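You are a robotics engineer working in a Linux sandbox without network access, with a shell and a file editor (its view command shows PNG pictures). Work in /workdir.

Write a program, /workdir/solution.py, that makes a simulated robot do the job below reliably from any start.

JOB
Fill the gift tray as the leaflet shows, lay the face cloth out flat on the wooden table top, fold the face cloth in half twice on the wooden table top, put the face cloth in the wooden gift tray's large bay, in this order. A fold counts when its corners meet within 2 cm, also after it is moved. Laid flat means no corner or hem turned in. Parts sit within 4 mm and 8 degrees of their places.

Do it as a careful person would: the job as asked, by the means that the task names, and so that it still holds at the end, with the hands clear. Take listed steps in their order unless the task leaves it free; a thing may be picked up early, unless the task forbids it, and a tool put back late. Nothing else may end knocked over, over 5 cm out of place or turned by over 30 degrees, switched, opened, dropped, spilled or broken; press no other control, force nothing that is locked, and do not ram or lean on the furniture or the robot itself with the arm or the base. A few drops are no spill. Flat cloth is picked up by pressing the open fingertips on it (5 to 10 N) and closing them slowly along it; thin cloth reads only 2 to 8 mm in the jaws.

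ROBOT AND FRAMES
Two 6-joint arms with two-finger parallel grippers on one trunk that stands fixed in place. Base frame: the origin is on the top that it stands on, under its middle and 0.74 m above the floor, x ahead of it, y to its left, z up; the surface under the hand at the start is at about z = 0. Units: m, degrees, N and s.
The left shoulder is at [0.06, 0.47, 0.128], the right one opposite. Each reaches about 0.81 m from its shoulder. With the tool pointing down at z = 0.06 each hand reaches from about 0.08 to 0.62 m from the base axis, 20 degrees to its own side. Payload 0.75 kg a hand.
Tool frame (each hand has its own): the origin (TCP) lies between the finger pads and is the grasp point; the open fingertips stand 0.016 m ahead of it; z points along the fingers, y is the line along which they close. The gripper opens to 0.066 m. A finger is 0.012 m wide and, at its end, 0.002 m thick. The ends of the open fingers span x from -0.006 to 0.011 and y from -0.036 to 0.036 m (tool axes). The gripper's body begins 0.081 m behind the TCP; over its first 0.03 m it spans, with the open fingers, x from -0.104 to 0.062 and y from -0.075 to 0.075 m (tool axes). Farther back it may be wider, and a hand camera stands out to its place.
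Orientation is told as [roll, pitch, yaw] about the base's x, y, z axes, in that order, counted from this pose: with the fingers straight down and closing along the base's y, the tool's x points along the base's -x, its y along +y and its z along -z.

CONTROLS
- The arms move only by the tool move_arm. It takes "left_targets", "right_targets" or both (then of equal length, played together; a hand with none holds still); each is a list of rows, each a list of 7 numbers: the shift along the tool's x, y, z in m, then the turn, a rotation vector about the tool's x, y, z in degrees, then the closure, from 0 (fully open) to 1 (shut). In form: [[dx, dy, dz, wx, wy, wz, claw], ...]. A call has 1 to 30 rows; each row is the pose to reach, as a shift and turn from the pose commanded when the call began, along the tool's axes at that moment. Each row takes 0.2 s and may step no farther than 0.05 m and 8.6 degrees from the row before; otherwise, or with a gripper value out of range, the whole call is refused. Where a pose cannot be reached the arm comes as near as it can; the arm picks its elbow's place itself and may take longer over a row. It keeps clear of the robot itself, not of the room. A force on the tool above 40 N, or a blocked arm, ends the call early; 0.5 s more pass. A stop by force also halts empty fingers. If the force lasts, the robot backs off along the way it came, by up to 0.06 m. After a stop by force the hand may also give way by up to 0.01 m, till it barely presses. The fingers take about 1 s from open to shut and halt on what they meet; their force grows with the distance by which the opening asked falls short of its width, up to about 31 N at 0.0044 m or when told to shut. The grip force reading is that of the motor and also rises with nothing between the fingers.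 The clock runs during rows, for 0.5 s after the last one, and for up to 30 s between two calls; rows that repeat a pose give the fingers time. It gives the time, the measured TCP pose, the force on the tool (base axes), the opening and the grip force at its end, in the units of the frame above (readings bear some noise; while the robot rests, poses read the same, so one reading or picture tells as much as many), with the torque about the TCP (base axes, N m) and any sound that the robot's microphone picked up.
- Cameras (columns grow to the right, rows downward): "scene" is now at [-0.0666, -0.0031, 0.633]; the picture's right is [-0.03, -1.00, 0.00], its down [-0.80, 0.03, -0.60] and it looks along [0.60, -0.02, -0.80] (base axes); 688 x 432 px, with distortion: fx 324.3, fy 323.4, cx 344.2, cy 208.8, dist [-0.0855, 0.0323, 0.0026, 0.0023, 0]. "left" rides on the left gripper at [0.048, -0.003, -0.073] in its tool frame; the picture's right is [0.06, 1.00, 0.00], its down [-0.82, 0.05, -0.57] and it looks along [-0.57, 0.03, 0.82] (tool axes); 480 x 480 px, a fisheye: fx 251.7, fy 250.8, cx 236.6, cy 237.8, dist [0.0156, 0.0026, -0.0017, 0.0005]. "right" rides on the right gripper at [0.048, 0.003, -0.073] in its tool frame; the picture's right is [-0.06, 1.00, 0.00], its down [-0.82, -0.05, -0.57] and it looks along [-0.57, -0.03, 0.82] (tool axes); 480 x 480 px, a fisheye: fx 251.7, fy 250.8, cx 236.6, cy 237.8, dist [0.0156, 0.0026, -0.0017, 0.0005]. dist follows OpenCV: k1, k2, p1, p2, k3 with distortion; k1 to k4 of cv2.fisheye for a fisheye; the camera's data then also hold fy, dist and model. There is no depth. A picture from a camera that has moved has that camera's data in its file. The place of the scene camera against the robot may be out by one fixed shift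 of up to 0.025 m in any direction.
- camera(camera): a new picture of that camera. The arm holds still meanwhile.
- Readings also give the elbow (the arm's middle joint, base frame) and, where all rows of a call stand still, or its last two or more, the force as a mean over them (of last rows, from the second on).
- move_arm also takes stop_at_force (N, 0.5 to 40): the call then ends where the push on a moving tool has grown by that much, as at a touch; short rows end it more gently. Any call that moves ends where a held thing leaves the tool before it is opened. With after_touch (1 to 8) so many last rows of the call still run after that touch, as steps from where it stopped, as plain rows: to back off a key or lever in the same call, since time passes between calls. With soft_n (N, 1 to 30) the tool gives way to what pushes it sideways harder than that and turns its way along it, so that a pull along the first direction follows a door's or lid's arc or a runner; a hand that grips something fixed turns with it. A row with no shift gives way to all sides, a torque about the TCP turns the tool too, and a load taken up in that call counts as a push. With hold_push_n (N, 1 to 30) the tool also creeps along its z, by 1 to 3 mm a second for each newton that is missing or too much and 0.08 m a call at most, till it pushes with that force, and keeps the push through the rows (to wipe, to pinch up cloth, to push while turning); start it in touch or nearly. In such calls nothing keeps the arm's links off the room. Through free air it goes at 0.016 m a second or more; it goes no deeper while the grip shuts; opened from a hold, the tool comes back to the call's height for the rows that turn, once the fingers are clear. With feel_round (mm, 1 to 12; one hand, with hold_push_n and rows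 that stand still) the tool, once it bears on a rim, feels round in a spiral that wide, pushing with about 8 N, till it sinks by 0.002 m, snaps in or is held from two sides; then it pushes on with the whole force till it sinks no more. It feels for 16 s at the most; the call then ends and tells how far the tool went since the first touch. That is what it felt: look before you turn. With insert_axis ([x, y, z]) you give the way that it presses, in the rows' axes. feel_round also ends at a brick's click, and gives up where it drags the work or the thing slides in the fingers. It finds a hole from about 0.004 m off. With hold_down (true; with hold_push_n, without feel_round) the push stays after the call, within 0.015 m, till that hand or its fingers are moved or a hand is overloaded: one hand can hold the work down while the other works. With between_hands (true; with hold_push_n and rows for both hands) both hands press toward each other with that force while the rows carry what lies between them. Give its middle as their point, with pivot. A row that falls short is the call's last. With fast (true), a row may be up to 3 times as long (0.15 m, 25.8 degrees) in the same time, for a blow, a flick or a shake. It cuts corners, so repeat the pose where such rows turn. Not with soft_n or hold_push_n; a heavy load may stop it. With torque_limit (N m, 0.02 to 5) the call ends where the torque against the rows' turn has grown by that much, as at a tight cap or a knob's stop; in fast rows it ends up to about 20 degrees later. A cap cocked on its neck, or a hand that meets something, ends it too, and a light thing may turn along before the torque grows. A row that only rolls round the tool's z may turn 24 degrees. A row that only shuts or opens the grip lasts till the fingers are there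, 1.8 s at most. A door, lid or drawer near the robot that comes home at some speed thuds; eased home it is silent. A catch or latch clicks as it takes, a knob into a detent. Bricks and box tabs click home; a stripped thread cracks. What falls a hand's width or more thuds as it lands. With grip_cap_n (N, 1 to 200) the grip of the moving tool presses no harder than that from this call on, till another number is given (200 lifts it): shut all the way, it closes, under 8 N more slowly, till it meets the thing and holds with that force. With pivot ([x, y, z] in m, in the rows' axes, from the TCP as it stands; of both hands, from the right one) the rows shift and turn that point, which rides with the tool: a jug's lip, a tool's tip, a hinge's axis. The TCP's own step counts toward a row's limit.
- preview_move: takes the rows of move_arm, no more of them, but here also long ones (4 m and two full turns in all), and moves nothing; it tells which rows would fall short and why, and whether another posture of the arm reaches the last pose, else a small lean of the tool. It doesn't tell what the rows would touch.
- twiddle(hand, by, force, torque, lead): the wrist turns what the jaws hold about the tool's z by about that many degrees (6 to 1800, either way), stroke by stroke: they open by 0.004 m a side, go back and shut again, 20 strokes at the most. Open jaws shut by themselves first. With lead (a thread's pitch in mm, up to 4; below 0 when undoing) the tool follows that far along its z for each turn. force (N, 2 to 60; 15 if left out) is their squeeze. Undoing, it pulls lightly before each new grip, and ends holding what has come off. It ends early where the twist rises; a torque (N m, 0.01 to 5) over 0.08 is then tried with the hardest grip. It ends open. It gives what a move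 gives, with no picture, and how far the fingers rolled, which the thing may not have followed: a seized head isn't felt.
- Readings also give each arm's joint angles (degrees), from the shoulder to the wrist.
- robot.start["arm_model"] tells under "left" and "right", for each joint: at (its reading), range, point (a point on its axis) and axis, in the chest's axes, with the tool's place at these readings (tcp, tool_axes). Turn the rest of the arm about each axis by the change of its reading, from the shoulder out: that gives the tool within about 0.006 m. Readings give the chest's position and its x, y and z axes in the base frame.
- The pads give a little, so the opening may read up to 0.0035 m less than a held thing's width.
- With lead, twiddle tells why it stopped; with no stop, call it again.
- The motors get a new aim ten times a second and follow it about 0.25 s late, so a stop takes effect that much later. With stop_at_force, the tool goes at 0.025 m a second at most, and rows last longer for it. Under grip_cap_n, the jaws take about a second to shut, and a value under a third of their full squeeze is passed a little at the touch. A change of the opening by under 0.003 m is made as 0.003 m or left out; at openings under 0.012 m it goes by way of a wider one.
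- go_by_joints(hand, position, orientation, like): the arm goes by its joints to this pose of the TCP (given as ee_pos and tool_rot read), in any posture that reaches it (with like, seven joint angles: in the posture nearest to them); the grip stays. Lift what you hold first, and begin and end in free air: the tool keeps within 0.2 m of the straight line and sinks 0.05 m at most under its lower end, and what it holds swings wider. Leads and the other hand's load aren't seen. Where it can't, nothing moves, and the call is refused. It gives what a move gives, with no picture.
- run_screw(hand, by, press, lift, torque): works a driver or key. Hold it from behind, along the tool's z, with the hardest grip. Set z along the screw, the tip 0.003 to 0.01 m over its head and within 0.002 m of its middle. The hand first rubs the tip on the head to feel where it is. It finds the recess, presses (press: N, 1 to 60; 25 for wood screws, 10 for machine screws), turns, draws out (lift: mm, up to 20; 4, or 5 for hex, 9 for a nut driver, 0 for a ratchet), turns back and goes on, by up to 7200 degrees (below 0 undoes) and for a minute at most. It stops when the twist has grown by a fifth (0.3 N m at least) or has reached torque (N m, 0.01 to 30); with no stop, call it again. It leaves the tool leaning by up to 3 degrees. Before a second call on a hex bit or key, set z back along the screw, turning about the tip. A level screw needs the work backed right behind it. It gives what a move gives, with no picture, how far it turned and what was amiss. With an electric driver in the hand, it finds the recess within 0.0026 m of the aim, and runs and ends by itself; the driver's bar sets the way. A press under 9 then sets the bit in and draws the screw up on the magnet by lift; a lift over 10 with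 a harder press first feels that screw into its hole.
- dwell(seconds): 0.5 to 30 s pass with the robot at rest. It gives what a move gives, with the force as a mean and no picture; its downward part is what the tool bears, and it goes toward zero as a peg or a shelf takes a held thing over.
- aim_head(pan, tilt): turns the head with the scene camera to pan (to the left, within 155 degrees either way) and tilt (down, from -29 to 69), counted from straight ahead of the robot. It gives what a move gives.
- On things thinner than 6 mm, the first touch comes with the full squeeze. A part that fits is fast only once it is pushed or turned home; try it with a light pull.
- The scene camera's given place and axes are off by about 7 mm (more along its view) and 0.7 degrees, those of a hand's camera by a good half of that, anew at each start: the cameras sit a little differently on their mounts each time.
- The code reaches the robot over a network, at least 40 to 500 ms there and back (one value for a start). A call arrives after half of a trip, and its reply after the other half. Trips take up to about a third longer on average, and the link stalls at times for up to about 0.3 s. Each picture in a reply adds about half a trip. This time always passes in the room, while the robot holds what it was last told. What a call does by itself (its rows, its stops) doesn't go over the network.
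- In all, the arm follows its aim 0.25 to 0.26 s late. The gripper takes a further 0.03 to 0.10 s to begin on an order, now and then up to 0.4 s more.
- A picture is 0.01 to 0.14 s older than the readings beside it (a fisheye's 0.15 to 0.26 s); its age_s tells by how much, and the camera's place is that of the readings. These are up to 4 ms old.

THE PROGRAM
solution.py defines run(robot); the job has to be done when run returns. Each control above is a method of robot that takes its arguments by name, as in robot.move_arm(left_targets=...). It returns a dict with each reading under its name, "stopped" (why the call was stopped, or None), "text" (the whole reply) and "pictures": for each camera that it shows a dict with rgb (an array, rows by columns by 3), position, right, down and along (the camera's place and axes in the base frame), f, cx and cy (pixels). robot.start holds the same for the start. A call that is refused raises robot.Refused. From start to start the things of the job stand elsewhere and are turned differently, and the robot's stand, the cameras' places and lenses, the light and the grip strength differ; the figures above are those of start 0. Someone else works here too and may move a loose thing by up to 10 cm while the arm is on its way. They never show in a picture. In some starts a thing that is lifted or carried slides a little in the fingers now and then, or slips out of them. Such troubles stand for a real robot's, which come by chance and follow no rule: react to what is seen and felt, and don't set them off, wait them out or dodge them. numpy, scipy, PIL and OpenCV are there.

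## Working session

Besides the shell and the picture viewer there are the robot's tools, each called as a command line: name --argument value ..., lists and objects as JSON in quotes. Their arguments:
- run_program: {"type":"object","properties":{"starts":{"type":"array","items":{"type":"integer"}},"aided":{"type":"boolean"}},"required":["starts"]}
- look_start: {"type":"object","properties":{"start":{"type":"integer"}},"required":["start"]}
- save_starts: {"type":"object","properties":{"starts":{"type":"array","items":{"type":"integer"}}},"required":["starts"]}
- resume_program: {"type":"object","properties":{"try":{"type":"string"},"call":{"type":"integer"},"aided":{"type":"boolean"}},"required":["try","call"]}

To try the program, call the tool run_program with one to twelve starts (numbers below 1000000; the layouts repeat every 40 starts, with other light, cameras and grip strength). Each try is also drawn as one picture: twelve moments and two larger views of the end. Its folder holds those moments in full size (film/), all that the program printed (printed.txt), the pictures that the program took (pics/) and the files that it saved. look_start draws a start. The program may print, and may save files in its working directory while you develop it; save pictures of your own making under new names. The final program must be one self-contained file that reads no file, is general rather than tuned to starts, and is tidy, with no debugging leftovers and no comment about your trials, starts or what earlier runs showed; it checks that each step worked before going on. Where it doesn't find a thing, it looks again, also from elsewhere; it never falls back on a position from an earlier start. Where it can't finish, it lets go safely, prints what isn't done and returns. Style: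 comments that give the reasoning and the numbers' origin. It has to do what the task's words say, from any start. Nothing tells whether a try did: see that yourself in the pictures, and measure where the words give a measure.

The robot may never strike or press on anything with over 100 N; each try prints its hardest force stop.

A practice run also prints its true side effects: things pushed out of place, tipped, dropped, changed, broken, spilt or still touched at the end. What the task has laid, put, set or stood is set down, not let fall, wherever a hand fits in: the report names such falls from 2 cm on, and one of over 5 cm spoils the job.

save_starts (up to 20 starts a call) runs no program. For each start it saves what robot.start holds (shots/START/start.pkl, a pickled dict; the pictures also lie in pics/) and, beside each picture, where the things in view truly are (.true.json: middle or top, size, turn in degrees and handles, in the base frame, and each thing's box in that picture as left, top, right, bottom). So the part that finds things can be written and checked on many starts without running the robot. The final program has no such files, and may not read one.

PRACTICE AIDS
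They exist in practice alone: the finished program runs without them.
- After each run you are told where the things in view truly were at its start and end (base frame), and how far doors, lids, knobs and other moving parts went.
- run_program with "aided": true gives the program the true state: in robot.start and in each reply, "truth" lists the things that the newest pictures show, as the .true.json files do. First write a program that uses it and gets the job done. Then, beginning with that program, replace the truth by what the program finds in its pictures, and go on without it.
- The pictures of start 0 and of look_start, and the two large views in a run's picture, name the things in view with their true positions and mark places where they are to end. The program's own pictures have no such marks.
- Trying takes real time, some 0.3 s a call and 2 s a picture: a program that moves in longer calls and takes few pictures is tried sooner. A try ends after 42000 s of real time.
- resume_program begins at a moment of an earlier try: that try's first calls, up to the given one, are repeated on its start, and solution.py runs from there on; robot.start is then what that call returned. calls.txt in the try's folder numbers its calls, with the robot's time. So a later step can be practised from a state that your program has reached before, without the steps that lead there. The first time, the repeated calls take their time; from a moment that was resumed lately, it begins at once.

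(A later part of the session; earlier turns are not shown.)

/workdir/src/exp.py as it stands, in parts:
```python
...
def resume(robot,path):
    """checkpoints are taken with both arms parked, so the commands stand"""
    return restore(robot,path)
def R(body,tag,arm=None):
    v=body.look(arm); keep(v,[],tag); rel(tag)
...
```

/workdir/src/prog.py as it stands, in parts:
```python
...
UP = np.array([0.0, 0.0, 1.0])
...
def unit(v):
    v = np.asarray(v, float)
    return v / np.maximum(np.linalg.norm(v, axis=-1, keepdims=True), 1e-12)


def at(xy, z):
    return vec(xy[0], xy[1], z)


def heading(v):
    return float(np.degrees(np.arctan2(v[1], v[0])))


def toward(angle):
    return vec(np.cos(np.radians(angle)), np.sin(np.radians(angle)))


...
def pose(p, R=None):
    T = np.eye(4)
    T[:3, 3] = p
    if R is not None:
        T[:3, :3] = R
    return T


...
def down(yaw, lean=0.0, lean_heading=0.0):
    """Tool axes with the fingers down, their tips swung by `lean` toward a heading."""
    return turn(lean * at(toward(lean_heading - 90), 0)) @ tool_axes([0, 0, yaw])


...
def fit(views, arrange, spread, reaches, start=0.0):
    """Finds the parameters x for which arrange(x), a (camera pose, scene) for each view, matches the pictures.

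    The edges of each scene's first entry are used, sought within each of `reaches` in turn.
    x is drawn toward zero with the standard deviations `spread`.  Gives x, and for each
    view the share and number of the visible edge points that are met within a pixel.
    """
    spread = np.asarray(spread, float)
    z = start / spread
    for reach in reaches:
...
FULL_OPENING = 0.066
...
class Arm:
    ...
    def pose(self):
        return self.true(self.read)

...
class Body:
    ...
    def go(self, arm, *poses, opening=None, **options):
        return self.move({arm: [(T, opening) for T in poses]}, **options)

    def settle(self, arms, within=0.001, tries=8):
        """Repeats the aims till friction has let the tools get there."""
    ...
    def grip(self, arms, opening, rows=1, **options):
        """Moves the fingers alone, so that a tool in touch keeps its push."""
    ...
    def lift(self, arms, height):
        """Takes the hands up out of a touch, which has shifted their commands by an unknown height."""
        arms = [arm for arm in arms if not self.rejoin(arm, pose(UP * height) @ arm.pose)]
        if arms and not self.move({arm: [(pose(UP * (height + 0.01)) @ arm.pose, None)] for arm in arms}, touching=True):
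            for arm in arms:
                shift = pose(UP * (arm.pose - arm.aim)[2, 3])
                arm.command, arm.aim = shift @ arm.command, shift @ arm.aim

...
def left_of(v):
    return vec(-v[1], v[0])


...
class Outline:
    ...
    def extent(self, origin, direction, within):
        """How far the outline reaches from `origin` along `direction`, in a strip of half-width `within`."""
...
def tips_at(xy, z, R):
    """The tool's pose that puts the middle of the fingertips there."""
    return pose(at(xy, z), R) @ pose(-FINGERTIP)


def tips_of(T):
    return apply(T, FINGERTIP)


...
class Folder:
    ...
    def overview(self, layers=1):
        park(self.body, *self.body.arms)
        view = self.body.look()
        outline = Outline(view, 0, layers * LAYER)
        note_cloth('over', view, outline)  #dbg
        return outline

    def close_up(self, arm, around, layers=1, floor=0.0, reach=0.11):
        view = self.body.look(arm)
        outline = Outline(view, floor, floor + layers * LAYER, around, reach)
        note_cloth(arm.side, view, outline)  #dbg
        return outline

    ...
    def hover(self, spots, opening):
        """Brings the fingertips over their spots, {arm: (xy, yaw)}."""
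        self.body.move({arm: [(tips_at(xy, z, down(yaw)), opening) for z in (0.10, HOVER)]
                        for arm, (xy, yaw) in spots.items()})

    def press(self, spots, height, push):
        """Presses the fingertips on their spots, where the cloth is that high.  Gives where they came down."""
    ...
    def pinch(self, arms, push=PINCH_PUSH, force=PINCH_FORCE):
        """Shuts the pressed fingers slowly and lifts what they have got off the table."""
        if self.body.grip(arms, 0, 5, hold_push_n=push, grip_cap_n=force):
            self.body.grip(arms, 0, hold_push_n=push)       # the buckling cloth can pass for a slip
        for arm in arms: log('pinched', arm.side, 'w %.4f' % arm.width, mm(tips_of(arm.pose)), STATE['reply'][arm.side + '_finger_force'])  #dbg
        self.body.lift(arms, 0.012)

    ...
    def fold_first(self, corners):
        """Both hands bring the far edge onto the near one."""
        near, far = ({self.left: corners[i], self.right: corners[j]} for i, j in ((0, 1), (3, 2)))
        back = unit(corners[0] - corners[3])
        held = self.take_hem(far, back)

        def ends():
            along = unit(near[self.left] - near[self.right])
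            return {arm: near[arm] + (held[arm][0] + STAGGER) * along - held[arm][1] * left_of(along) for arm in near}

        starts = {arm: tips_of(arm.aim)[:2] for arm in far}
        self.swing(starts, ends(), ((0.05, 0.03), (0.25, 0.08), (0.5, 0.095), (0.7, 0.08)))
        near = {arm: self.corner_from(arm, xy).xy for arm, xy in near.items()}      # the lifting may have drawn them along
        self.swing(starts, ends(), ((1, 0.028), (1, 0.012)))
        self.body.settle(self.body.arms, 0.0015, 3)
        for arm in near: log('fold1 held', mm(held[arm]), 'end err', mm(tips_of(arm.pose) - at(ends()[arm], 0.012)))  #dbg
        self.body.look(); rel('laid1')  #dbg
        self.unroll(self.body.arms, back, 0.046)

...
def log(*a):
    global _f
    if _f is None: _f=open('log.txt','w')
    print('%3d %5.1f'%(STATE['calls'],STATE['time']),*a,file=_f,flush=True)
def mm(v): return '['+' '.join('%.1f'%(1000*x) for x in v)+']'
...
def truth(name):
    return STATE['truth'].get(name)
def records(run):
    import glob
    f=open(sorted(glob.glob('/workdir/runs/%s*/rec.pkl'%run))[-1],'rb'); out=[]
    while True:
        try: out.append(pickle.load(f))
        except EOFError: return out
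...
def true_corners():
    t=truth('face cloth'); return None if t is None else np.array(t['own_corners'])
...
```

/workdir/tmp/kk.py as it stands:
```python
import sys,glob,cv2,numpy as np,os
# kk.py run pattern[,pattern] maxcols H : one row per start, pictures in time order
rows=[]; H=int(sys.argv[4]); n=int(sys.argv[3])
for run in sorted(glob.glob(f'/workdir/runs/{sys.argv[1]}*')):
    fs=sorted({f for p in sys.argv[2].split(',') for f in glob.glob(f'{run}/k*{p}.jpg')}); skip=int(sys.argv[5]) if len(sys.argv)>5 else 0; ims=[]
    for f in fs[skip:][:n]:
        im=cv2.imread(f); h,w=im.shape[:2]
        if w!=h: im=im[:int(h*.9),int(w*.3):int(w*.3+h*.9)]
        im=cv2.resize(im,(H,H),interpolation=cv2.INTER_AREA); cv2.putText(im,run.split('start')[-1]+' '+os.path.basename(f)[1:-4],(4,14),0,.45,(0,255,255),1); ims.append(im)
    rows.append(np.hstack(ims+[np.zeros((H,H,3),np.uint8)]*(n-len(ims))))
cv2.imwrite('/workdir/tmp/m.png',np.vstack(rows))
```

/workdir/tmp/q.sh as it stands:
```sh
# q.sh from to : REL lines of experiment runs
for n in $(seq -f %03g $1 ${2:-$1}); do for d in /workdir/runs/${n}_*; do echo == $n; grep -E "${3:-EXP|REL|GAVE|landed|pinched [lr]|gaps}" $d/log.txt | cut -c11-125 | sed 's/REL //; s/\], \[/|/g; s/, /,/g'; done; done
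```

resume_program --try "038_start12" --call 155 --aided true

```text
start 12: the program ran to its end; ended at 308 s after 32 calls; force stops 0; side effects: none; picture: runs/045_start12/film.png
truly, at the start (base frame, m): wooden gift tray middle [0.316, 0.44, 0.018], turned -90.0 degrees; slatted soap dish middle [0.486, 0.535, 0.024], turned -90.0 degrees; blossom bath soap middle [0.487, 0.47, 0.021], turned 89.0 degrees; hand balm tin middle [0.466, 0.306, 0.023], turned -118.0 degrees; face cloth middle [0.471, -0.358, 0.007], its own corners [[0.455, -0.408, 0.008], [0.614, -0.511, 0.024], [0.387, -0.327, 0.008], [0.363, -0.189, 0.003]], 62% lying open; wooden table top top [0.346, 0.12, 0.0], turned -90.0 degrees; wooden gift tray's large bay top [0.316, 0.487, 0.006], turned -90.0 degrees; gift board middle [0.486, 0.45, 0.004], turned -90.0 degrees; bath gift leaflet middle [0.647, 0.534, 0.133], turned -89.0 degrees
truly, at the end (base frame, m): wooden gift tray middle [0.31, 0.447, 0.018], turned -89.0 degrees; slatted soap dish middle [0.486, 0.535, 0.024], turned -90.0 degrees; blossom bath soap middle [0.487, 0.47, 0.021], turned 89.0 degrees; hand balm tin middle [0.466, 0.306, 0.023], turned -118.0 degrees; face cloth middle [0.288, 0.517, 0.023], its own corners [[0.213, 0.58, 0.034], [0.213, 0.587, 0.028], [0.214, 0.582, 0.013], [0.225, 0.573, 0.009]], 24% lying open; wooden table top top [0.346, 0.12, 0.0], turned -90.0 degrees; wooden gift tray's large bay top [0.31, 0.494, 0.006], turned -89.0 degrees; microwave door middle [0.346, -0.804, 0.311], turned to 0.0 degrees (shut 0.0, open 100.0); gift board middle [0.486, 0.45, 0.004], turned -90.0 degrees; bath gift leaflet middle [0.647, 0.534, 0.133], turned -89.0 degrees
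truly, parts that move: microwave door turns from 0 (shut) to 100 (open) degrees: 0 at the start, 0 to 0 on the way, 0 at the end; top left sink unit drawer slides from 0 (shut) to 475 (open) mm: 0 at the start, 0 to 0 on the way, 0 at the end
```

resume_program --try "038_start12" --call 155 --aided true

```text
start 12: the program ran to its end; ended at 330 s after 49 calls; force stops 0; side effects: none; picture: runs/046_start12/film.png
truly, at the start (base frame, m): wooden gift tray middle [0.316, 0.44, 0.018], turned -90.0 degrees; slatted soap dish middle [0.486, 0.535, 0.024], turned -90.0 degrees; blossom bath soap middle [0.487, 0.47, 0.021], turned 89.0 degrees; hand balm tin middle [0.466, 0.306, 0.023], turned -118.0 degrees; face cloth middle [0.471, -0.358, 0.007], its own corners [[0.455, -0.408, 0.008], [0.614, -0.511, 0.024], [0.387, -0.327, 0.008], [0.363, -0.189, 0.003]], 62% lying open; wooden table top top [0.346, 0.12, 0.0], turned -90.0 degrees; wooden gift tray's large bay top [0.316, 0.487, 0.006], turned -90.0 degrees; gift board middle [0.486, 0.45, 0.004], turned -90.0 degrees; bath gift leaflet middle [0.647, 0.534, 0.133], turned -89.0 degrees
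truly, at the end (base frame, m): wooden gift tray middle [0.316, 0.44, 0.018], turned -90.0 degrees; slatted soap dish middle [0.486, 0.535, 0.024], turned -90.0 degrees; blossom bath soap middle [0.487, 0.47, 0.021], turned 89.0 degrees; hand balm tin middle [0.466, 0.306, 0.023], turned -118.0 degrees; face cloth middle [0.291, 0.517, 0.022], its own corners [[0.238, 0.58, 0.057], [0.242, 0.582, 0.044], [0.233, 0.575, 0.021], [0.22, 0.569, 0.022]], 24% lying open; wooden table top top [0.346, 0.12, 0.0], turned -90.0 degrees; wooden gift tray's large bay top [0.316, 0.487, 0.006], turned -90.0 degrees; microwave door middle [0.346, -0.804, 0.311], turned to 0.0 degrees (shut 0.0, open 100.0); gift board middle [0.486, 0.45, 0.004], turned -90.0 degrees; bath gift leaflet middle [0.647, 0.534, 0.133], turned -89.0 degrees
truly, parts that move: microwave door turns from 0 (shut) to 100 (open) degrees: 0 at the start, 0 to 0 on the way, 0 at the end
```

```bash
cd /workdir; sh tmp/q.sh 43 46
```

```text
== 043
EXP straddle(robot,'038_start3/cp_step2.pkl')
start [[1,6,21|5,14,13|1,13,7]] [174.0 57.0 3.0] max 15 top 0.039 0.27
landed left [1.6 -1.3 0.6] [1.4,-1.7,8.0]
pinched left w 0.0062 20.3
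held [[6,-2,42|3,3,22|-4,6,10]] [178.0 58.0 8.0] max 13 top 0.05 0.24
hang [[5,-2,42|2,3,22|-5,6,10]] [363.0 440.0 270.0] max 13 top 0.312 0.14
laid [[6,-2,42|3,3,22|-3,6,9]] [240.0 562.0 12.0] max 12 top 0.054 0.23
stowed [[-21,-10,24|-6,7,17|-9,8,10]] [246.0 574.0 9.0] max 23 top 0.046 0.25
gaps [4.8 2.0]
squared [[-19,-9,29|-7,7,13|-8,8,7]] [232.0 580.0 10.0] max 21 top 0.04 0.26
gaps [-7.2 -4.0]
squared [[-21,-10,28|-8,7,17|-8,8,12]] [232.0 580.0 11.0] max 23 top 0.04 0.26
end [[-21,-10,28|-8,7,17|-8,8,12]] [232.0 580.0 11.0] max 23 top 0.04 0.26
== 044
EXP closed(robot,'038_start3/cp_step2.pkl')
start [[1,6,21|5,14,13|1,13,7]] [174.0 57.0 3.0] max 15 top 0.039 0.27
landed left [0.6 0.3 13.7] [-0.8,1.2,7.4]
slid [[1,5,21|6,13,13|2,12,7]] [151.0 172.0 3.0] max 14 top 0.039 0.27
landed left [1.1 -2.8 1.2] [1.6,-1.4,2.8]
pinched left w 0.0113 [287.1 56.1 0.6] 12.2
held [[0,2,22|6,13,14|2,13,9]] [155.0 171.0 3.0] max 14 top 0.052 0.23
hang [[-21,28,43|-13,23,29|-14,15,20]] [223.0 541.0 114.0] max 35 top 0.302 0.14
touch [[-17,28,38|-8,24,24|-8,14,15]] [250.0 517.0 9.0] max 33 top 0.192 0.14
laid [[7,6,25|7,7,14|2,7,6]] [248.0 521.0 12.0] max 10 top 0.067 0.21
stowed [[6,6,23|8,7,13|3,7,6]] [247.0 524.0 12.0] max 11 top 0.056 0.24
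gaps [26.9 53.0]
squared [[-5,0,29|6,0,19|1,0,7]] [230.0 581.0 13.0] max 11 top 0.048 0.23
gaps [4.8 3.0]
squared [[-12,1,38|2,5,30|1,0,7]] [230.0 581.0 12.0] max 15 top 0.05 0.23
end [[-12,1,38|2,5,30|1,0,7]] [230.0 581.0 12.0] max 15 top 0.05 0.23
== 045
EXP straddle(robot,'038_start12/cp_step2.pkl')
start [[-1,2,21|-5,14,12|-1,10,6]] [184.0 67.0 3.0] max 15 top 0.041 0.28
landed left [0.1 -2.2 3.5] [0.8,-0.3,5.9]
pinched left w 0.0106 13.4
held [[-7,-6,23|-9,2,23|-5,3,13]] [188.0 77.0 7.0] max 9 top 0.046 0.24
hang [[-7,-5,23|-9,3,24|-5,3,13]] [362.0 447.0 265.0] max 9 top 0.303 0.14
laid [[-7,-5,24|-9,3,24|-5,4,13]] [243.0 566.0 7.0] max 9 top 0.051 0.22
stowed [[-13,8,29|-16,16,24|-12,9,13]] [239.0 564.0 9.0] max 23 top 0.05 0.23
gaps [5.6 2.5]
squared [[-14,6,29|-13,14,25|-12,8,12]] [226.0 573.0 9.0] max 19 top 0.044 0.24
gaps [-5.4 -4.4]
squared [[-12,7,25|-12,14,19|-11,9,4]] [225.0 573.0 9.0] max 18 top 0.042 0.24
end [[-12,7,25|-12,14,19|-11,9,4]] [225.0 573.0 9.0] max 18 top 0.042 0.24
== 046
EXP closed(robot,'038_start12/cp_step2.pkl')
start [[-1,2,21|-5,14,12|-1,10,6]] [184.0 67.0 3.0] max 15 top 0.041 0.28
landed left [0.4 -0.9 15.0] [0.6,-2.4,6.6]
slid [[-2,1,21|-5,14,13|-1,9,6]] [163.0 180.0 3.0] max 15 top 0.04 0.28
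landed left [1.7 -1.0 8.8] [0.1,-0.3,6.8]
pinched left w 0.0165 [280.2 58.0 7.8] 11.4
held [[-3,-3,20|-3,10,13|0,9,6]] [169.0 178.0 3.0] max 13 top 0.05 0.22
hang [[-13,50,53|-6,40,37|0,23,32]] [232.0 525.0 93.0] max 52 top 0.289 0.14
touch [[8,29,29|13,23,12|24,2,7]] [243.0 525.0 9.0] max 31 top 0.18 0.14
laid [[26,21,19|19,21,12|25,1,2]] [243.0 525.0 13.0] max 33 top 0.06 0.22
stowed [[25,20,18|19,21,11|24,1,2]] [243.0 527.0 13.0] max 32 top 0.056 0.25
gaps [26.1 34.1]
squared [[21,15,25|20,13,16|17,1,-4]] [220.0 568.0 20.0] max 26 top 0.046 0.25
gaps [2.7 -0.7]
squared [[18,11,35|22,13,22|13,6,-1]] [220.0 569.0 22.0] max 26 top 0.057 0.24
end [[18,11,35|22,13,22|13,6,-1]] [220.0 569.0 22.0] max 26 top 0.057 0.24
```

```bash
cd /workdir && cat >> src/exp.py <<'E'
def shift(tag,before):
    C=true_corners(); now=(C-C[3])[:3]; D=max(np.linalg.norm(a[:2]-b[:2]) for a in C for b in C)
    log('SHIFT',tag,((now-before)[:,:2]*1000).round().astype(int).tolist(),'z',(now[:,2]*1000).round().astype(int).tolist(),'max %.0f'%(D*1000),'top',truth('face cloth')['top_z']); return now
def edge_carry(robot,cp,way=0,gap=0.006,opening=0.066,cap=14,push=7,times=2,where=0.5,high=0.21,zend=0.004):
    """grip the middle of the closed edge that lies toward heading `way`"""
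    body,f,c=resume(robot,cp); arm=f.right if way==-90 else f.left; R(body,'start'); C=true_corners(); now=(C-C[3])[:3]
    for k in range(times):
        o=f.overview(4); box=cv2.boxPoints(cv2.minAreaRect(o.points.astype(np.float32))).astype(float); m=box.mean(0)
        a,b=sorted(box,key=lambda p:-p@toward(way))[:2]; out=unit((a+b)/2-m); side=left_of(out); mid=m+(where-0.5)*0.15*side
        edge=mid+o.extent(mid,out,0.015)*out; yaw=heading(out)+90; start=edge+(gap-opening/2)*out; Rr=down(yaw)
        f.hover({arm:(start,yaw)},opening); edge=mid+f.close_up(arm,edge,4).extent(mid,out,0.04)*out; start=edge+(gap-opening/2)*out
        f.press({arm:(start,yaw)},0.008,push); f.pinch([arm],push,cap); R(body,'held',arm)
        body.go(arm,*[tips_at(start-d*out,z,Rr) for d,z in ((0.01,0.05),(0.05,0.12),(0.09,high))],step=0.025); R(body,'hang')
        body.go(arm,*[tips_at(start-d*out,z,Rr) for d,z in ((0.11,0.145),(0.08,0.11),(0.02,0.05),(0,0.02),(0,zend))],step=0.014,touching=True); R(body,'laid',arm)
        body.grip([arm],opening,5); body.go(arm,pose(UP*0.06)@arm.aim,step=0.012); R(body,'free',arm); now=shift('carry',now)
E
sed -i 's/EXP|REL|GAVE/EXP|REL|SHIFT|GAVE/' tmp/q.sh
cat > tmp/queue.txt <<'E'
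edge_carry(robot,'038_start3/cp_step2.pkl')
edge_carry(robot,'038_start12/cp_step2.pkl')
E
```

```text
(no output)
```

resume_program --try "038_start3" --call 153 --aided true

```text
start 3: the program ran to its end; ended at 303 s after 54 calls; force stops 0; side effects: none; picture: runs/047_start3/film.png
truly, at the start (base frame, m): wooden gift tray middle [0.316, 0.44, 0.018], turned -90.0 degrees; slatted soap dish middle [0.485, 0.568, 0.024], turned -19.0 degrees; blossom bath soap middle [0.486, 0.445, 0.021], turned -90.0 degrees; hand balm tin middle [0.486, 0.36, 0.025], turned -90.0 degrees; face cloth middle [0.404, -0.328, 0.007], its own corners [[0.391, -0.378, 0.008], [0.556, -0.472, 0.024], [0.319, -0.301, 0.008], [0.287, -0.164, 0.003]], 62% lying open; wooden table top top [0.346, 0.12, 0.0], turned -90.0 degrees; wooden gift tray's large bay top [0.316, 0.487, 0.006], turned -90.0 degrees; gift board middle [0.486, 0.45, 0.004], turned -90.0 degrees
truly, at the end (base frame, m): wooden gift tray middle [0.316, 0.44, 0.018], turned -90.0 degrees; slatted soap dish middle [0.485, 0.568, 0.024], turned -19.0 degrees; blossom bath soap middle [0.486, 0.445, 0.021], turned -90.0 degrees; hand balm tin middle [0.486, 0.36, 0.025], turned -90.0 degrees; face cloth middle [0.238, -0.004, 0.013], its own corners [[0.169, 0.069, 0.024], [0.176, 0.074, 0.013], [0.165, 0.069, 0.011], [0.162, 0.048, 0.003]], 27% lying open; wooden table top top [0.346, 0.12, 0.0], turned -90.0 degrees; wooden gift tray's large bay top [0.316, 0.487, 0.006], turned -90.0 degrees; microwave door middle [0.346, -0.804, 0.311], turned to 0.0 degrees (shut 0.0, open 100.0); microwave turntable middle [0.511, -0.812, 0.219], turned to 0.0 degrees (shut 0.0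, open 90.0); top left sink unit drawer middle [0.375, -0.891, 0.047], slid to 0.0 (shut 0.0, open 0.475)
truly, parts that move: microwave door turns from 0 (shut) to 100 (open) degrees: 0 at the start, 0 to 0 on the way, 0 at the end; microwave turntable turns from 0 (shut) to 90 (open) degrees: 0 at the start, 0 to 0 on the way, 0 at the end; top left sink unit drawer slides from 0 (shut) to 475 (open) mm: 0 at the start, 0 to 0 on the way, 0 at the end
```

resume_program --try "038_start12" --call 155 --aided true

```text
start 12: the program ran to its end; ended at 328 s after 48 calls; force stops 0; side effects: none; picture: runs/048_start12/film.png
truly, at the start (base frame, m): wooden gift tray middle [0.316, 0.44, 0.018], turned -90.0 degrees; slatted soap dish middle [0.486, 0.535, 0.024], turned -90.0 degrees; blossom bath soap middle [0.487, 0.47, 0.021], turned 89.0 degrees; hand balm tin middle [0.466, 0.306, 0.023], turned -118.0 degrees; face cloth middle [0.471, -0.358, 0.007], its own corners [[0.455, -0.408, 0.008], [0.614, -0.511, 0.024], [0.387, -0.327, 0.008], [0.363, -0.189, 0.003]], 62% lying open; wooden table top top [0.346, 0.12, 0.0], turned -90.0 degrees; wooden gift tray's large bay top [0.316, 0.487, 0.006], turned -90.0 degrees; gift board middle [0.486, 0.45, 0.004], turned -90.0 degrees; bath gift leaflet middle [0.647, 0.534, 0.133], turned -89.0 degrees
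truly, at the end (base frame, m): wooden gift tray middle [0.316, 0.44, 0.018], turned -90.0 degrees; slatted soap dish middle [0.486, 0.535, 0.024], turned -90.0 degrees; blossom bath soap middle [0.487, 0.47, 0.021], turned 89.0 degrees; face cloth middle [0.236, 0.0, 0.016], its own corners [[0.173, 0.065, 0.016], [0.159, 0.07, 0.009], [0.164, 0.067, 0.003], [0.213, 0.014, 0.002]], 26% lying open; wooden table top top [0.346, 0.12, 0.0], turned -90.0 degrees; wooden gift tray's large bay top [0.316, 0.487, 0.006], turned -90.0 degrees; microwave door middle [0.346, -0.804, 0.311], turned to 0.0 degrees (shut 0.0, open 100.0)
truly, parts that move: microwave door turns from 0 (shut) to 100 (open) degrees: 0 at the start, 0 to 0 on the way, 0 at the end
```

```bash
cd /workdir; sh tmp/q.sh 47 48; python3 tmp/kk.py '04[78]' held,hang,laid,free 4 380
```

```text
== 047
EXP edge_carry(robot,'038_start3/cp_step2.pkl')
start [[1,6,21|5,14,13|1,13,7]] [174.0 57.0 3.0] max 15 top 0.039 0.27
landed left [1.8 -2.0 11.7] [1.7,-2.4,9.1]
pinched left w 0.0139 [292.3 -11.3 11.4] 12.2
held [[3,5,26|6,13,13|2,13,8]] [194.0 56.0 3.0] max 14 top 0.07 0.23
hang [[-31,14,29|-23,21,27|-6,19,15]] [222.0 51.0 93.0] max 34 top 0.257 0.12
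laid [[-4,21,28|1,27,17|-7,27,13]] [215.0 47.0 2.0] max 28 top 0.064 0.23
free [[-6,21,28|0,28,16|-8,28,14]] [184.0 47.0 2.0] max 29 top 0.04 0.27
SHIFT carry [[-7,15|-5,14|-9,15]] z [28,16,14] max 29 top 0.04
landed left [0.8 -2.9 11.6] [0.5,0.4,10.3]
pinched left w 0.0197 [280.8 -11.7 11.2] 10.0
held [[5,17,29|10,24,17|2,24,14]] [184.0 47.0 2.0] max 26 top 0.055 0.23
hang [[-41,21,45|-32,24,39|-22,22,21]] [203.0 48.0 79.0] max 46 top 0.242 0.12
laid [[10,23,22|15,26,10|3,21,8]] [190.0 46.0 3.0] max 30 top 0.049 0.23
free [[7,21,21|14,26,10|3,21,8]] [162.0 48.0 3.0] max 30 top 0.038 0.27
SHIFT carry [[13,0|14,-2|11,-7]] z [21,10,8] max 30 top 0.038
== 048
EXP edge_carry(robot,'038_start12/cp_step2.pkl')
start [[-1,2,21|-5,14,12|-1,10,6]] [184.0 67.0 3.0] max 15 top 0.041 0.28
landed left [0.6 -2.0 11.4] [1.8,-0.8,9.6]
pinched left w 0.0222 [288.2 -8.0 11.6] 8.0
held [[3,1,22|-5,14,13|0,10,6]] [195.0 63.0 3.0] max 15 top 0.052 0.24
hang [[-35,17,38|-27,24,18|-20,16,12]] [203.0 49.0 79.0] max 39 top 0.235 0.12
laid [[-7,23,26|-20,32,17|-18,26,9]] [211.0 42.0 2.0] max 38 top 0.051 0.23
free [[-9,23,25|-21,32,18|-19,26,10]] [185.0 44.0 2.0] max 38 top 0.041 0.27
SHIFT carry [[-8,21|-16,18|-18,16]] z [25,18,10] max 38 top 0.041
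landed left [-0.3 -1.3 10.4] [-1.2,3.8,9.4]
pinched left w 0.0198 [270.2 -6.2 10.4] 11.2
held [[-7,21,27|-20,31,17|-19,26,10]] [194.0 42.0 2.0] max 37 top 0.055 0.22
hang [[-66,45,42|-59,52,23|-37,49,18]] [221.0 17.0 80.0] max 80 top 0.241 0.13
laid [[-41,48,20|-56,52,6|-50,48,1]] [237.0 10.0 2.0] max 76 top 0.052 0.21
free [[-40,51,14|-54,56,7|-49,53,1]] [213.0 14.0 2.0] max 78 top 0.044 0.26
SHIFT carry [[-31,28|-33,24|-30,27]] z [14,7,1] max 78 top 0.044
```

View /workdir/tmp/m.png

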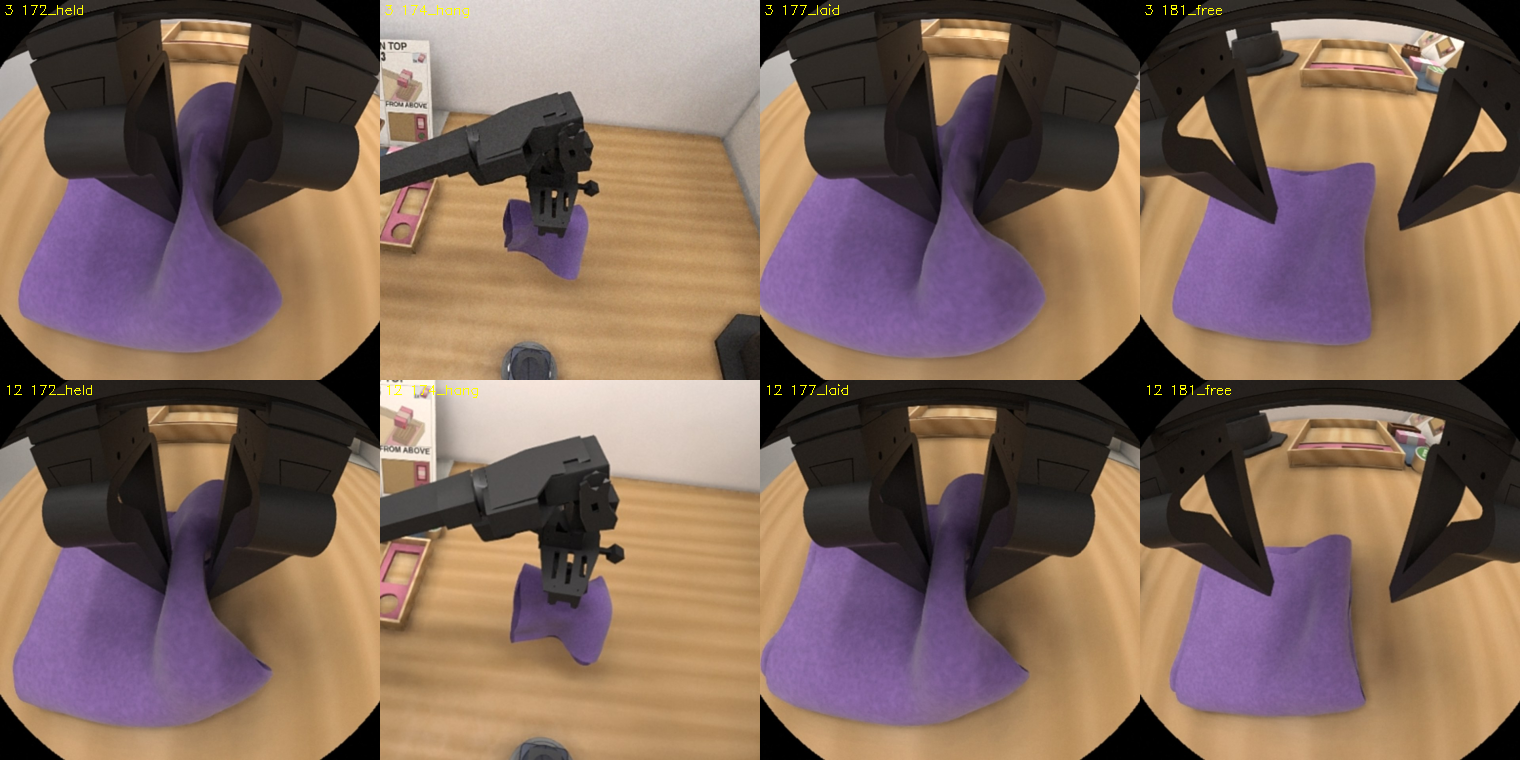

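```bash
cd /workdir; python3 - <<'E'
import sys; sys.path.insert(0,'src')
from prog import *
ims=[]
for s in (1,2,7,25,12,33):
    L=open('/workdir/runs/038_start%d/log.txt'%s).read().split('\n')
    c=[int(l.split()[0]) for l in L if 'fold1 held' in l][0]
    R=records('038_start%d/../038_start%d'%(s,s)) if False else None
    f=open('/workdir/runs/038_start%d/rec.pkl'%s,'rb'); R=[]
    while True:
        try: R.append(pickle.load(f))
        except EOFError: break
    col=[]
    for side in ('left','right'):
        i=max(i for i in range(c) if R[i][0]=='camera' and R[i][1]['camera']==side)
        im=np.asarray(R[i][2]['pictures'][side]['rgb'],np.uint8)[70:290,130:350,::-1].astype(np.float32)
        im=np.clip((im/255)**0.8*255*1.15,0,255).astype(np.uint8); im=cv2.resize(im,(270,270),interpolation=cv2.INTER_CUBIC); cv2.putText(im,'%d %s'%(s,side),(4,16),0,.55,(0,255,255),2); col.append(im)
    ims.append(np.vstack(col))
cv2.imwrite('tmp/m.png',np.hstack(ims))
E
```

```text
(no output)
```

View /workdir/tmp/m.png

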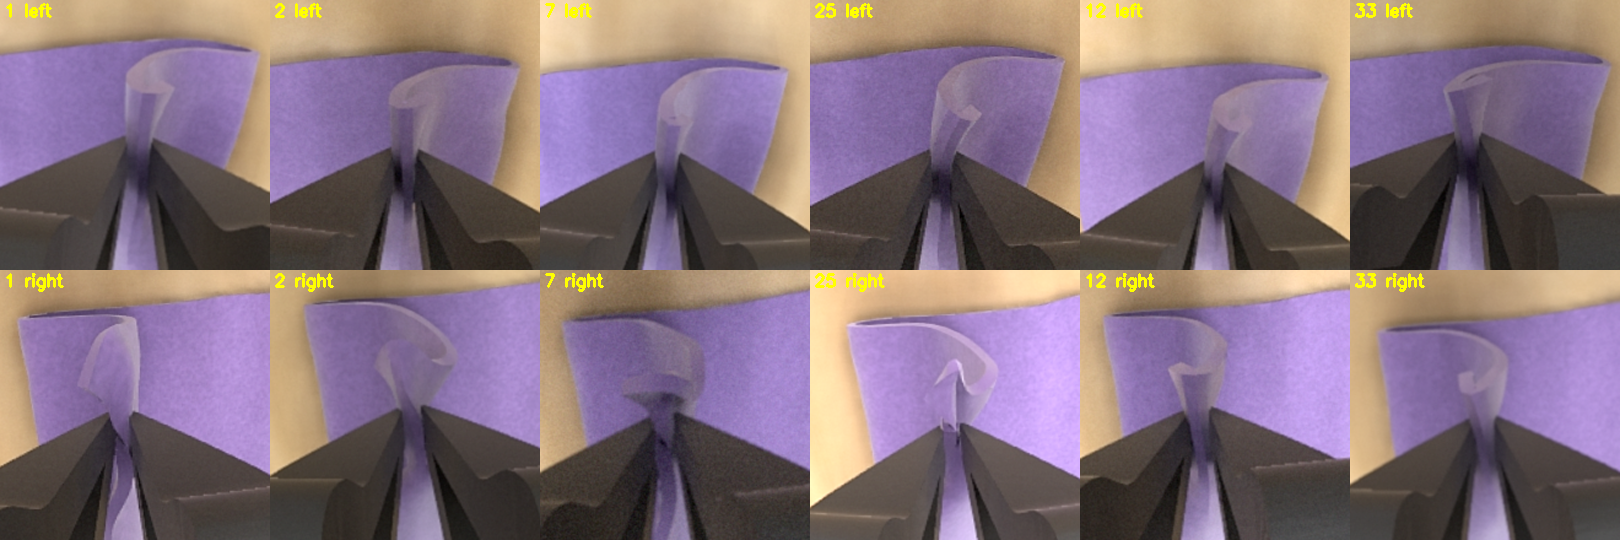

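```bash
cd /workdir && cat >> src/exp.py <<'E'
def vblock(robot,cp,depth=0.028,cap=14,final=0.0,wide=0.05,pushes=(0.012,0.024,0.036),times=2,high=0.21,zend=0.003):
    body,f,c=resume(robot,cp); arm=f.left; R(body,'start'); C=true_corners(); now=(C-C[3])[:3]; inward=unit(c[2]-c[0]); yaw=heading(inward); R0=down(yaw)
    for k in range(times):
        C=true_corners()[:,:2]; start=C.mean(0)+depth*inward
        f.hover({arm:(start,yaw)},FULL_OPENING); f.press({arm:(start,yaw)},0.002,4)
        if body.grip([arm],final,5,hold_push_n=4,grip_cap_n=cap): body.grip([arm],final,hold_push_n=4)
        log('pinched left w %.4f'%arm.width,STATE['reply']['left_finger_force']); body.lift([arm],0.012); R(body,'held',arm)
        end=start-0.015*inward
        body.go(arm,tips_at(start+0.01*inward,0.06,R0),tips_at(start+0.03*inward,high,R0),step=0.03); R(body,'hang')
        body.go(arm,*[tips_at(end+a*inward,z,R0) for a,z in ((0.05,0.15),(0.02,0.06),(0,0.025),(0,zend))],step=0.016,touching=True)
        body.grip([arm],wide,4); R(body,'open',arm)
        for p in pushes: body.go(arm,tips_at(end+p*inward,zend,R0),step=0.004,touching=True); R(body,'push',arm)
        body.go(arm,tips_at(end+(p-0.02)*inward,0.01,R0),tips_at(end+(p-0.03)*inward,0.06,R0),step=0.01); R(body,'free',arm); now=shift('carry',now)
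E
cat > tmp/queue.txt <<'E'
vblock(robot,'038_start3/cp_step2.pkl')
vblock(robot,'038_start12/cp_step2.pkl')
E
```

```text
(no output)
```

resume_program --try "038_start3" --call 153 --aided true

```text
start 3: the program ran to its end; ended at 294 s after 54 calls; force stops 0; side effects: none; picture: runs/049_start3/film.png
truly, at the start (base frame, m): wooden gift tray middle [0.316, 0.44, 0.018], turned -90.0 degrees; slatted soap dish middle [0.485, 0.568, 0.024], turned -19.0 degrees; blossom bath soap middle [0.486, 0.445, 0.021], turned -90.0 degrees; hand balm tin middle [0.486, 0.36, 0.025], turned -90.0 degrees; face cloth middle [0.404, -0.328, 0.007], its own corners [[0.391, -0.378, 0.008], [0.556, -0.472, 0.024], [0.319, -0.301, 0.008], [0.287, -0.164, 0.003]], 62% lying open; wooden table top top [0.346, 0.12, 0.0], turned -90.0 degrees; wooden gift tray's large bay top [0.316, 0.487, 0.006], turned -90.0 degrees; gift board middle [0.486, 0.45, 0.004], turned -90.0 degrees
truly, at the end (base frame, m): wooden gift tray middle [0.316, 0.44, 0.018], turned -90.0 degrees; slatted soap dish middle [0.485, 0.568, 0.024], turned -19.0 degrees; blossom bath soap middle [0.486, 0.445, 0.021], turned -90.0 degrees; hand balm tin middle [0.486, 0.36, 0.025], turned -90.0 degrees; face cloth middle [0.255, -0.009, 0.02], its own corners [[0.176, 0.052, 0.04], [0.187, 0.059, 0.025], [0.181, 0.052, 0.021], [0.185, 0.038, 0.011]], 23% lying open; wooden table top top [0.346, 0.12, 0.0], turned -90.0 degrees; wooden gift tray's large bay top [0.316, 0.487, 0.006], turned -90.0 degrees; microwave door middle [0.346, -0.804, 0.311], turned to 0.0 degrees (shut 0.0, open 100.0); top left sink unit drawer middle [0.375, -0.891, 0.047], slid to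 0.0 (shut 0.0, open 0.475)
truly, parts that move: microwave door turns from 0 (shut) to 100 (open) degrees: 0 at the start, 0 to 0 on the way, 0 at the end; microwave turntable turns from 0 (shut) to 90 (open) degrees: 0 at the start, 0 to 0 on the way, 0 at the end; top left sink unit drawer slides from 0 (shut) to 475 (open) mm: 0 at the start, 0 to 0 on the way, 0 at the end
```

resume_program --try "038_start12" --call 155 --aided true

```text
start 12: the program ran to its end; ended at 330 s after 54 calls; force stops 0; side effects: none; picture: runs/050_start12/film.png
truly, at the start (base frame, m): wooden gift tray middle [0.316, 0.44, 0.018], turned -90.0 degrees; slatted soap dish middle [0.486, 0.535, 0.024], turned -90.0 degrees; blossom bath soap middle [0.487, 0.47, 0.021], turned 89.0 degrees; hand balm tin middle [0.466, 0.306, 0.023], turned -118.0 degrees; face cloth middle [0.471, -0.358, 0.007], its own corners [[0.455, -0.408, 0.008], [0.614, -0.511, 0.024], [0.387, -0.327, 0.008], [0.363, -0.189, 0.003]], 62% lying open; wooden table top top [0.346, 0.12, 0.0], turned -90.0 degrees; wooden gift tray's large bay top [0.316, 0.487, 0.006], turned -90.0 degrees; gift board middle [0.486, 0.45, 0.004], turned -90.0 degrees; bath gift leaflet middle [0.647, 0.534, 0.133], turned -89.0 degrees
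truly, at the end (base frame, m): wooden gift tray middle [0.316, 0.44, 0.018], turned -90.0 degrees; slatted soap dish middle [0.486, 0.535, 0.024], turned -90.0 degrees; blossom bath soap middle [0.487, 0.47, 0.021], turned 89.0 degrees; hand balm tin middle [0.466, 0.306, 0.023], turned -118.0 degrees; face cloth middle [0.257, -0.003, 0.021], its own corners [[0.185, 0.053, 0.02], [0.184, 0.063, 0.016], [0.19, 0.063, 0.011], [0.221, 0.057, 0.003]], 22% lying open; wooden table top top [0.346, 0.12, 0.0], turned -90.0 degrees; wooden gift tray's large bay top [0.316, 0.487, 0.006], turned -90.0 degrees; microwave door middle [0.346, -0.804, 0.311], turned to 0.0 degrees (shut 0.0, open 100.0)
truly, parts that move: microwave door turns from 0 (shut) to 100 (open) degrees: 0 at the start, 0 to 0 on the way, 0 at the end; top left sink unit drawer slides from 0 (shut) to 475 (open) mm: 0 at the start, 0 to 0 on the way, 0 at the end
```

```bash
cd /workdir; sh tmp/q.sh 49 50; python3 tmp/kk.py '0[45][90]' held,open,free,push 6 280
```

```text
== 049
EXP vblock(robot,'038_start3/cp_step2.pkl')
start [[1,6,21|5,14,13|1,13,7]] [174.0 57.0 3.0] max 15 top 0.039 0.27
landed left [1.2 -2.1 7.4] [0.2,0.8,4.7]
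pinched left w 0.0139 12.2
held [[4,11,28|12,15,16|7,14,15]] [171.0 55.0 14.0] max 19 top 0.05 0.22
hang [[4,10,28|12,15,16|7,14,15]] [191.0 33.0 206.0] max 19 top 0.238 0.16
open [[-3,7,23|11,17,8|9,18,1]] [163.0 70.0 17.0] max 20 top 0.049 0.23
push [[-5,7,20|12,17,6|9,18,0]] [167.0 68.0 14.0] max 21 top 0.047 0.23
push [[-5,6,20|12,17,6|9,17,0]] [177.0 59.0 14.0] max 21 top 0.047 0.23
push [[-5,7,20|12,17,5|9,18,0]] [185.0 51.0 14.0] max 21 top 0.047 0.23
free [[-6,6,27|7,16,12|9,17,3]] [184.0 53.0 17.0] max 19 top 0.045 0.24
SHIFT carry [[-7,0|2,2|8,4]] z [27,12,3] max 19 top 0.045
landed left [-0.5 1.2 0.6] [0.9,-1.2,6.6]
pinched left w 0.0118 9.0
held [[-5,4,33|5,12,12|-3,8,3]] [179.0 54.0 20.0] max 13 top 0.057 0.21
hang [[-4,4,33|5,13,12|-3,8,3]] [207.0 30.0 221.0] max 14 top 0.256 0.16
open [[-7,10,29|5,18,11|4,18,3]] [175.0 62.0 20.0] max 19 top 0.055 0.21
push [[-10,6,23|1,17,12|0,18,5]] [175.0 55.0 20.0] max 18 top 0.057 0.2
push [[-10,6,23|0,17,12|0,18,5]] [181.0 45.0 19.0] max 18 top 0.057 0.21
push [[-10,6,22|0,16,12|0,18,5]] [188.0 37.0 17.0] max 18 top 0.056 0.21
free [[-9,14,29|2,21,14|-4,14,10]] [185.0 38.0 11.0] max 21 top 0.048 0.23
SHIFT carry [[-3,8|-5,5|-13,-3]] z [29,14,10] max 21 top 0.048
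== 050
EXP vblock(robot,'038_start12/cp_step2.pkl')
start [[-1,2,21|-5,14,12|-1,10,6]] [184.0 67.0 3.0] max 15 top 0.041 0.28
landed left [0.8 -2.6 8.4] [1.2,-0.5,5.9]
pinched left w 0.0141 11.9
held [[-15,-11,22|-12,-1,25|-12,0,17]] [192.0 75.0 9.0] max 19 top 0.053 0.22
hang [[-18,-9,38|-15,1,41|-16,1,33]] [222.0 56.0 184.0] max 20 top 0.24 0.16
open [[-33,-9,22|-35,2,20|-30,1,13]] [201.0 83.0 3.0] max 35 top 0.049 0.22
push [[-29,-10,15|-29,4,14|-25,3,9]] [201.0 79.0 3.0] max 31 top 0.05 0.21
push [[-28,-10,13|-28,5,12|-23,3,6]] [207.0 71.0 3.0] max 30 top 0.051 0.21
push [[-28,-10,12|-28,5,11|-23,4,6]] [217.0 63.0 3.0] max 30 top 0.052 0.21
free [[-33,-9,19|-36,1,15|-30,1,10]] [215.0 66.0 3.0] max 36 top 0.048 0.22
SHIFT carry [[-32,-11|-31,-13|-29,-9]] z [19,15,10] max 36 top 0.048
landed left [0.0 0.5 0.3] [-0.9,1.5,7.2]
pinched left w 0.0147 12.2
held [[-23,0,24|-24,9,26|-20,12,20]] [210.0 62.0 4.0] max 26 top 0.064 0.21
hang [[-22,1,24|-24,10,26|-20,13,20]] [231.0 37.0 203.0] max 26 top 0.26 0.16
open [[-26,4,24|-26,15,23|-21,15,18]] [195.0 65.0 2.0] max 30 top 0.055 0.21
push [[-25,2,18|-24,13,16|-20,12,10]] [202.0 67.0 3.0] max 27 top 0.056 0.2
push [[-27,1,17|-26,12,15|-22,11,9]] [213.0 62.0 3.0] max 29 top 0.057 0.21
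push [[-28,0,17|-26,11,14|-22,10,9]] [222.0 55.0 3.0] max 28 top 0.056 0.21
free [[-36,-4,17|-37,6,13|-31,6,8]] [221.0 57.0 3.0] max 37 top 0.053 0.22
SHIFT carry [[-3,5|-1,5|-1,5]] z [17,13,8] max 37 top 0.053
```

```bash
cd /workdir && cat >> src/exp.py <<'E'
def rolled(robot,cp,way=0,roll=12,gap=0.006,opening=0.066,cap=14,push=7,times=2,where=0.5,high=0.21,zend=0.004,drag=0.03):
    body,f,c=resume(robot,cp); arm=f.right if way==-90 else f.left; R(body,'start'); C=true_corners(); now=(C-C[3])[:3]
    for k in range(times):
        o=f.overview(4); box=cv2.boxPoints(cv2.minAreaRect(o.points.astype(np.float32))).astype(float); m=box.mean(0)
        a,b=sorted(box,key=lambda p:-p@toward(way))[:2]; out=unit((a+b)/2-m); side=left_of(out); mid=m+(where-0.5)*0.15*side
        edge=mid+o.extent(mid,out,0.015)*out; yaw=heading(out)+90; Rr=down(yaw,roll,heading(-out)); inset=gap-opening/2*np.cos(np.radians(roll)); zz=opening/2*np.sin(np.radians(roll))
        f.hover({arm:(edge+inset*out,yaw)},opening); start=mid+f.close_up(arm,edge,4).extent(mid,out,0.04)*out+inset*out
        body.go(arm,tips_at(start,0.06,Rr),tips_at(start,zz+0.016,Rr)); body.settle([arm],0.002,3); body.go(arm,tips_at(start,zz-0.001,Rr),step=0.006,touching=True)
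        body.grip([arm],None,5,hold_push_n=push); log('landed',mm(tips_of(arm.pose)-at(start,zz)),STATE['reply'][arm.side+'_force']); R(body,'down',arm)
        f.pinch([arm],push,cap); R(body,'held',arm)
        body.go(arm,*[tips_at(start-d*out,z,Rr) for d,z in ((0.01,0.05),(0.05,0.12),(0.09,high))],step=0.025); R(body,'hang')
        body.go(arm,*[tips_at(start-d*out,z,Rr) for d,z in ((0.11+drag,0.16),(0.07+drag/2,0.11),(0.025,0.05),(0.005,0.02),(0,zend+zz))],step=0.014,touching=True); R(body,'laid',arm)
        body.grip([arm],opening,5); body.go(arm,pose(UP*0.06)@arm.aim,step=0.012); R(body,'free',arm); now=shift('carry',now)
def closed2(robot,cp,depth=0.022,cap=14,times=2,drag=0.03,tilt=0,high=0.24):
    body,f,c=resume(robot,cp); arm=f.right; R(body,'start'); C=true_corners(); now=(C-C[3])[:3]
    for k in range(times):
        o=f.overview(4); box=cv2.boxPoints(cv2.minAreaRect(o.points.astype(np.float32))).astype(float); m=box.mean(0); p=max(box,key=lambda p:p@(1,-1))
        out=unit(p-m); yaw=heading(out); R0=down(yaw); f.hover({arm:(p-depth*out,yaw)},FULL_OPENING); o=f.close_up(arm,p,4); u,v=(toward(yaw+a) for a in (45,-45)); q=p-0.045*out
        p=q+o.extent(q,u,0.012)*u+o.extent(q,v,0.012)*v; start=p-depth*out
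        f.press({arm:(start,yaw)},0.002,4); R(body,'down',arm); f.pinch([arm],4,cap); R(body,'held',arm); R1=down(yaw,tilt,yaw+180)
        body.go(arm,tips_at(start-0.01*out,0.06,R0),tips_at(start-0.05*out,0.15,R1),tips_at(start-0.08*out,high,R1),step=0.03); R(body,'hang')
        body.go(arm,*[tips_at(start-a*out,z,r) for a,z,r in ((0.09+drag,0.17,R1),(0.065+drag/2,0.12,R1),(0.03,0.06,R0),(0.005,0.025,R0),(0,0.004,R0))],step=0.016,touching=True); R(body,'laid',arm)
        body.grip([arm],0.066,4); body.go(arm,pose(UP*0.06)@arm.aim,step=0.008); R(body,'free',arm); now=shift('carry',now)
E
cat > tmp/queue.txt <<'E'
rolled(robot,'038_start3/cp_step2.pkl',roll=14)
closed2(robot,'038_start3/cp_step2.pkl')
rolled(robot,'038_start12/cp_step2.pkl',roll=28)
closed2(robot,'038_start12/cp_step2.pkl')
E
```

```text
(no output)
```

resume_program --try "038_start3" --call 153 --aided true

```text
start 3: the program ran to its end; ended at 299 s after 56 calls; force stops 0; side effects: none; picture: runs/051_start3/film.png
truly, at the start (base frame, m): wooden gift tray middle [0.316, 0.44, 0.018], turned -90.0 degrees; slatted soap dish middle [0.485, 0.568, 0.024], turned -19.0 degrees; blossom bath soap middle [0.486, 0.445, 0.021], turned -90.0 degrees; hand balm tin middle [0.486, 0.36, 0.025], turned -90.0 degrees; face cloth middle [0.404, -0.328, 0.007], its own corners [[0.391, -0.378, 0.008], [0.556, -0.472, 0.024], [0.319, -0.301, 0.008], [0.287, -0.164, 0.003]], 62% lying open; wooden table top top [0.346, 0.12, 0.0], turned -90.0 degrees; wooden gift tray's large bay top [0.316, 0.487, 0.006], turned -90.0 degrees; gift board middle [0.486, 0.45, 0.004], turned -90.0 degrees
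truly, at the end (base frame, m): wooden gift tray middle [0.316, 0.44, 0.018], turned -90.0 degrees; slatted soap dish middle [0.485, 0.568, 0.024], turned -19.0 degrees; blossom bath soap middle [0.486, 0.445, 0.021], turned -90.0 degrees; hand balm tin middle [0.486, 0.36, 0.025], turned -90.0 degrees; face cloth middle [0.279, -0.001, 0.013], its own corners [[0.219, 0.076, 0.032], [0.227, 0.083, 0.019], [0.22, 0.084, 0.016], [0.234, 0.056, 0.002]], 27% lying open; wooden table top top [0.346, 0.12, 0.0], turned -90.0 degrees; wooden gift tray's large bay top [0.316, 0.487, 0.006], turned -90.0 degrees; microwave door middle [0.346, -0.804, 0.311], turned to 0.0 degrees (shut 0.0, open 100.0); microwave turntable middle [0.511, -0.812, 0.219], turned to 0.0 degrees (shut 0.0, open 90.0); top left sink unit drawer middle [0.375, -0.891, 0.047], slid to 0.0 (shut 0.0, open 0.475)
truly, parts that move: microwave door turns from 0 (shut) to 100 (open) degrees: 0 at the start, 0 to 0 on the way, 0 at the end; microwave turntable turns from 0 (shut) to 90 (open) degrees: 0 at the start, 0 to 0 on the way, 0 at the end; top left sink unit drawer slides from 0 (shut) to 475 (open) mm: 0 at the start, 0 to 0 on the way, 0 at the end
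```

resume_program --try "038_start3" --call 153 --aided true

```text
start 3: the program ran to its end; ended at 297 s after 54 calls; force stops 0; side effects: none; picture: runs/052_start3/film.png
truly, at the start (base frame, m): wooden gift tray middle [0.316, 0.44, 0.018], turned -90.0 degrees; slatted soap dish middle [0.485, 0.568, 0.024], turned -19.0 degrees; blossom bath soap middle [0.486, 0.445, 0.021], turned -90.0 degrees; hand balm tin middle [0.486, 0.36, 0.025], turned -90.0 degrees; face cloth middle [0.404, -0.328, 0.007], its own corners [[0.391, -0.378, 0.008], [0.556, -0.472, 0.024], [0.319, -0.301, 0.008], [0.287, -0.164, 0.003]], 62% lying open; wooden table top top [0.346, 0.12, 0.0], turned -90.0 degrees; wooden gift tray's large bay top [0.316, 0.487, 0.006], turned -90.0 degrees; gift board middle [0.486, 0.45, 0.004], turned -90.0 degrees
truly, at the end (base frame, m): wooden gift tray middle [0.316, 0.44, 0.018], turned -90.0 degrees; slatted soap dish middle [0.485, 0.568, 0.024], turned -19.0 degrees; blossom bath soap middle [0.486, 0.445, 0.021], turned -90.0 degrees; hand balm tin middle [0.486, 0.36, 0.025], turned -90.0 degrees; face cloth middle [0.241, -0.027, 0.014], its own corners [[0.175, 0.027, 0.028], [0.177, 0.039, 0.021], [0.165, 0.042, 0.022], [0.169, 0.016, 0.003]], 28% lying open; wooden table top top [0.346, 0.12, 0.0], turned -90.0 degrees; wooden gift tray's large bay top [0.316, 0.487, 0.006], turned -90.0 degrees; gift board middle [0.486, 0.45, 0.004], turned -90.0 degrees; bath gift leaflet middle [0.642, 0.558, 0.133], turned -89.0 degrees
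truly, parts that move: microwave door turns from 0 (shut) to 100 (open) degrees: 0 at the start, 0 to 0 on the way, 0 at the end; microwave turntable turns from 0 (shut) to 90 (open) degrees: 0 at the start, 0 to 0 on the way, 0 at the end; top left sink unit drawer slides from 0 (shut) to 475 (open) mm: 0 at the start, 0 to 0 on the way, 0 at the end
```

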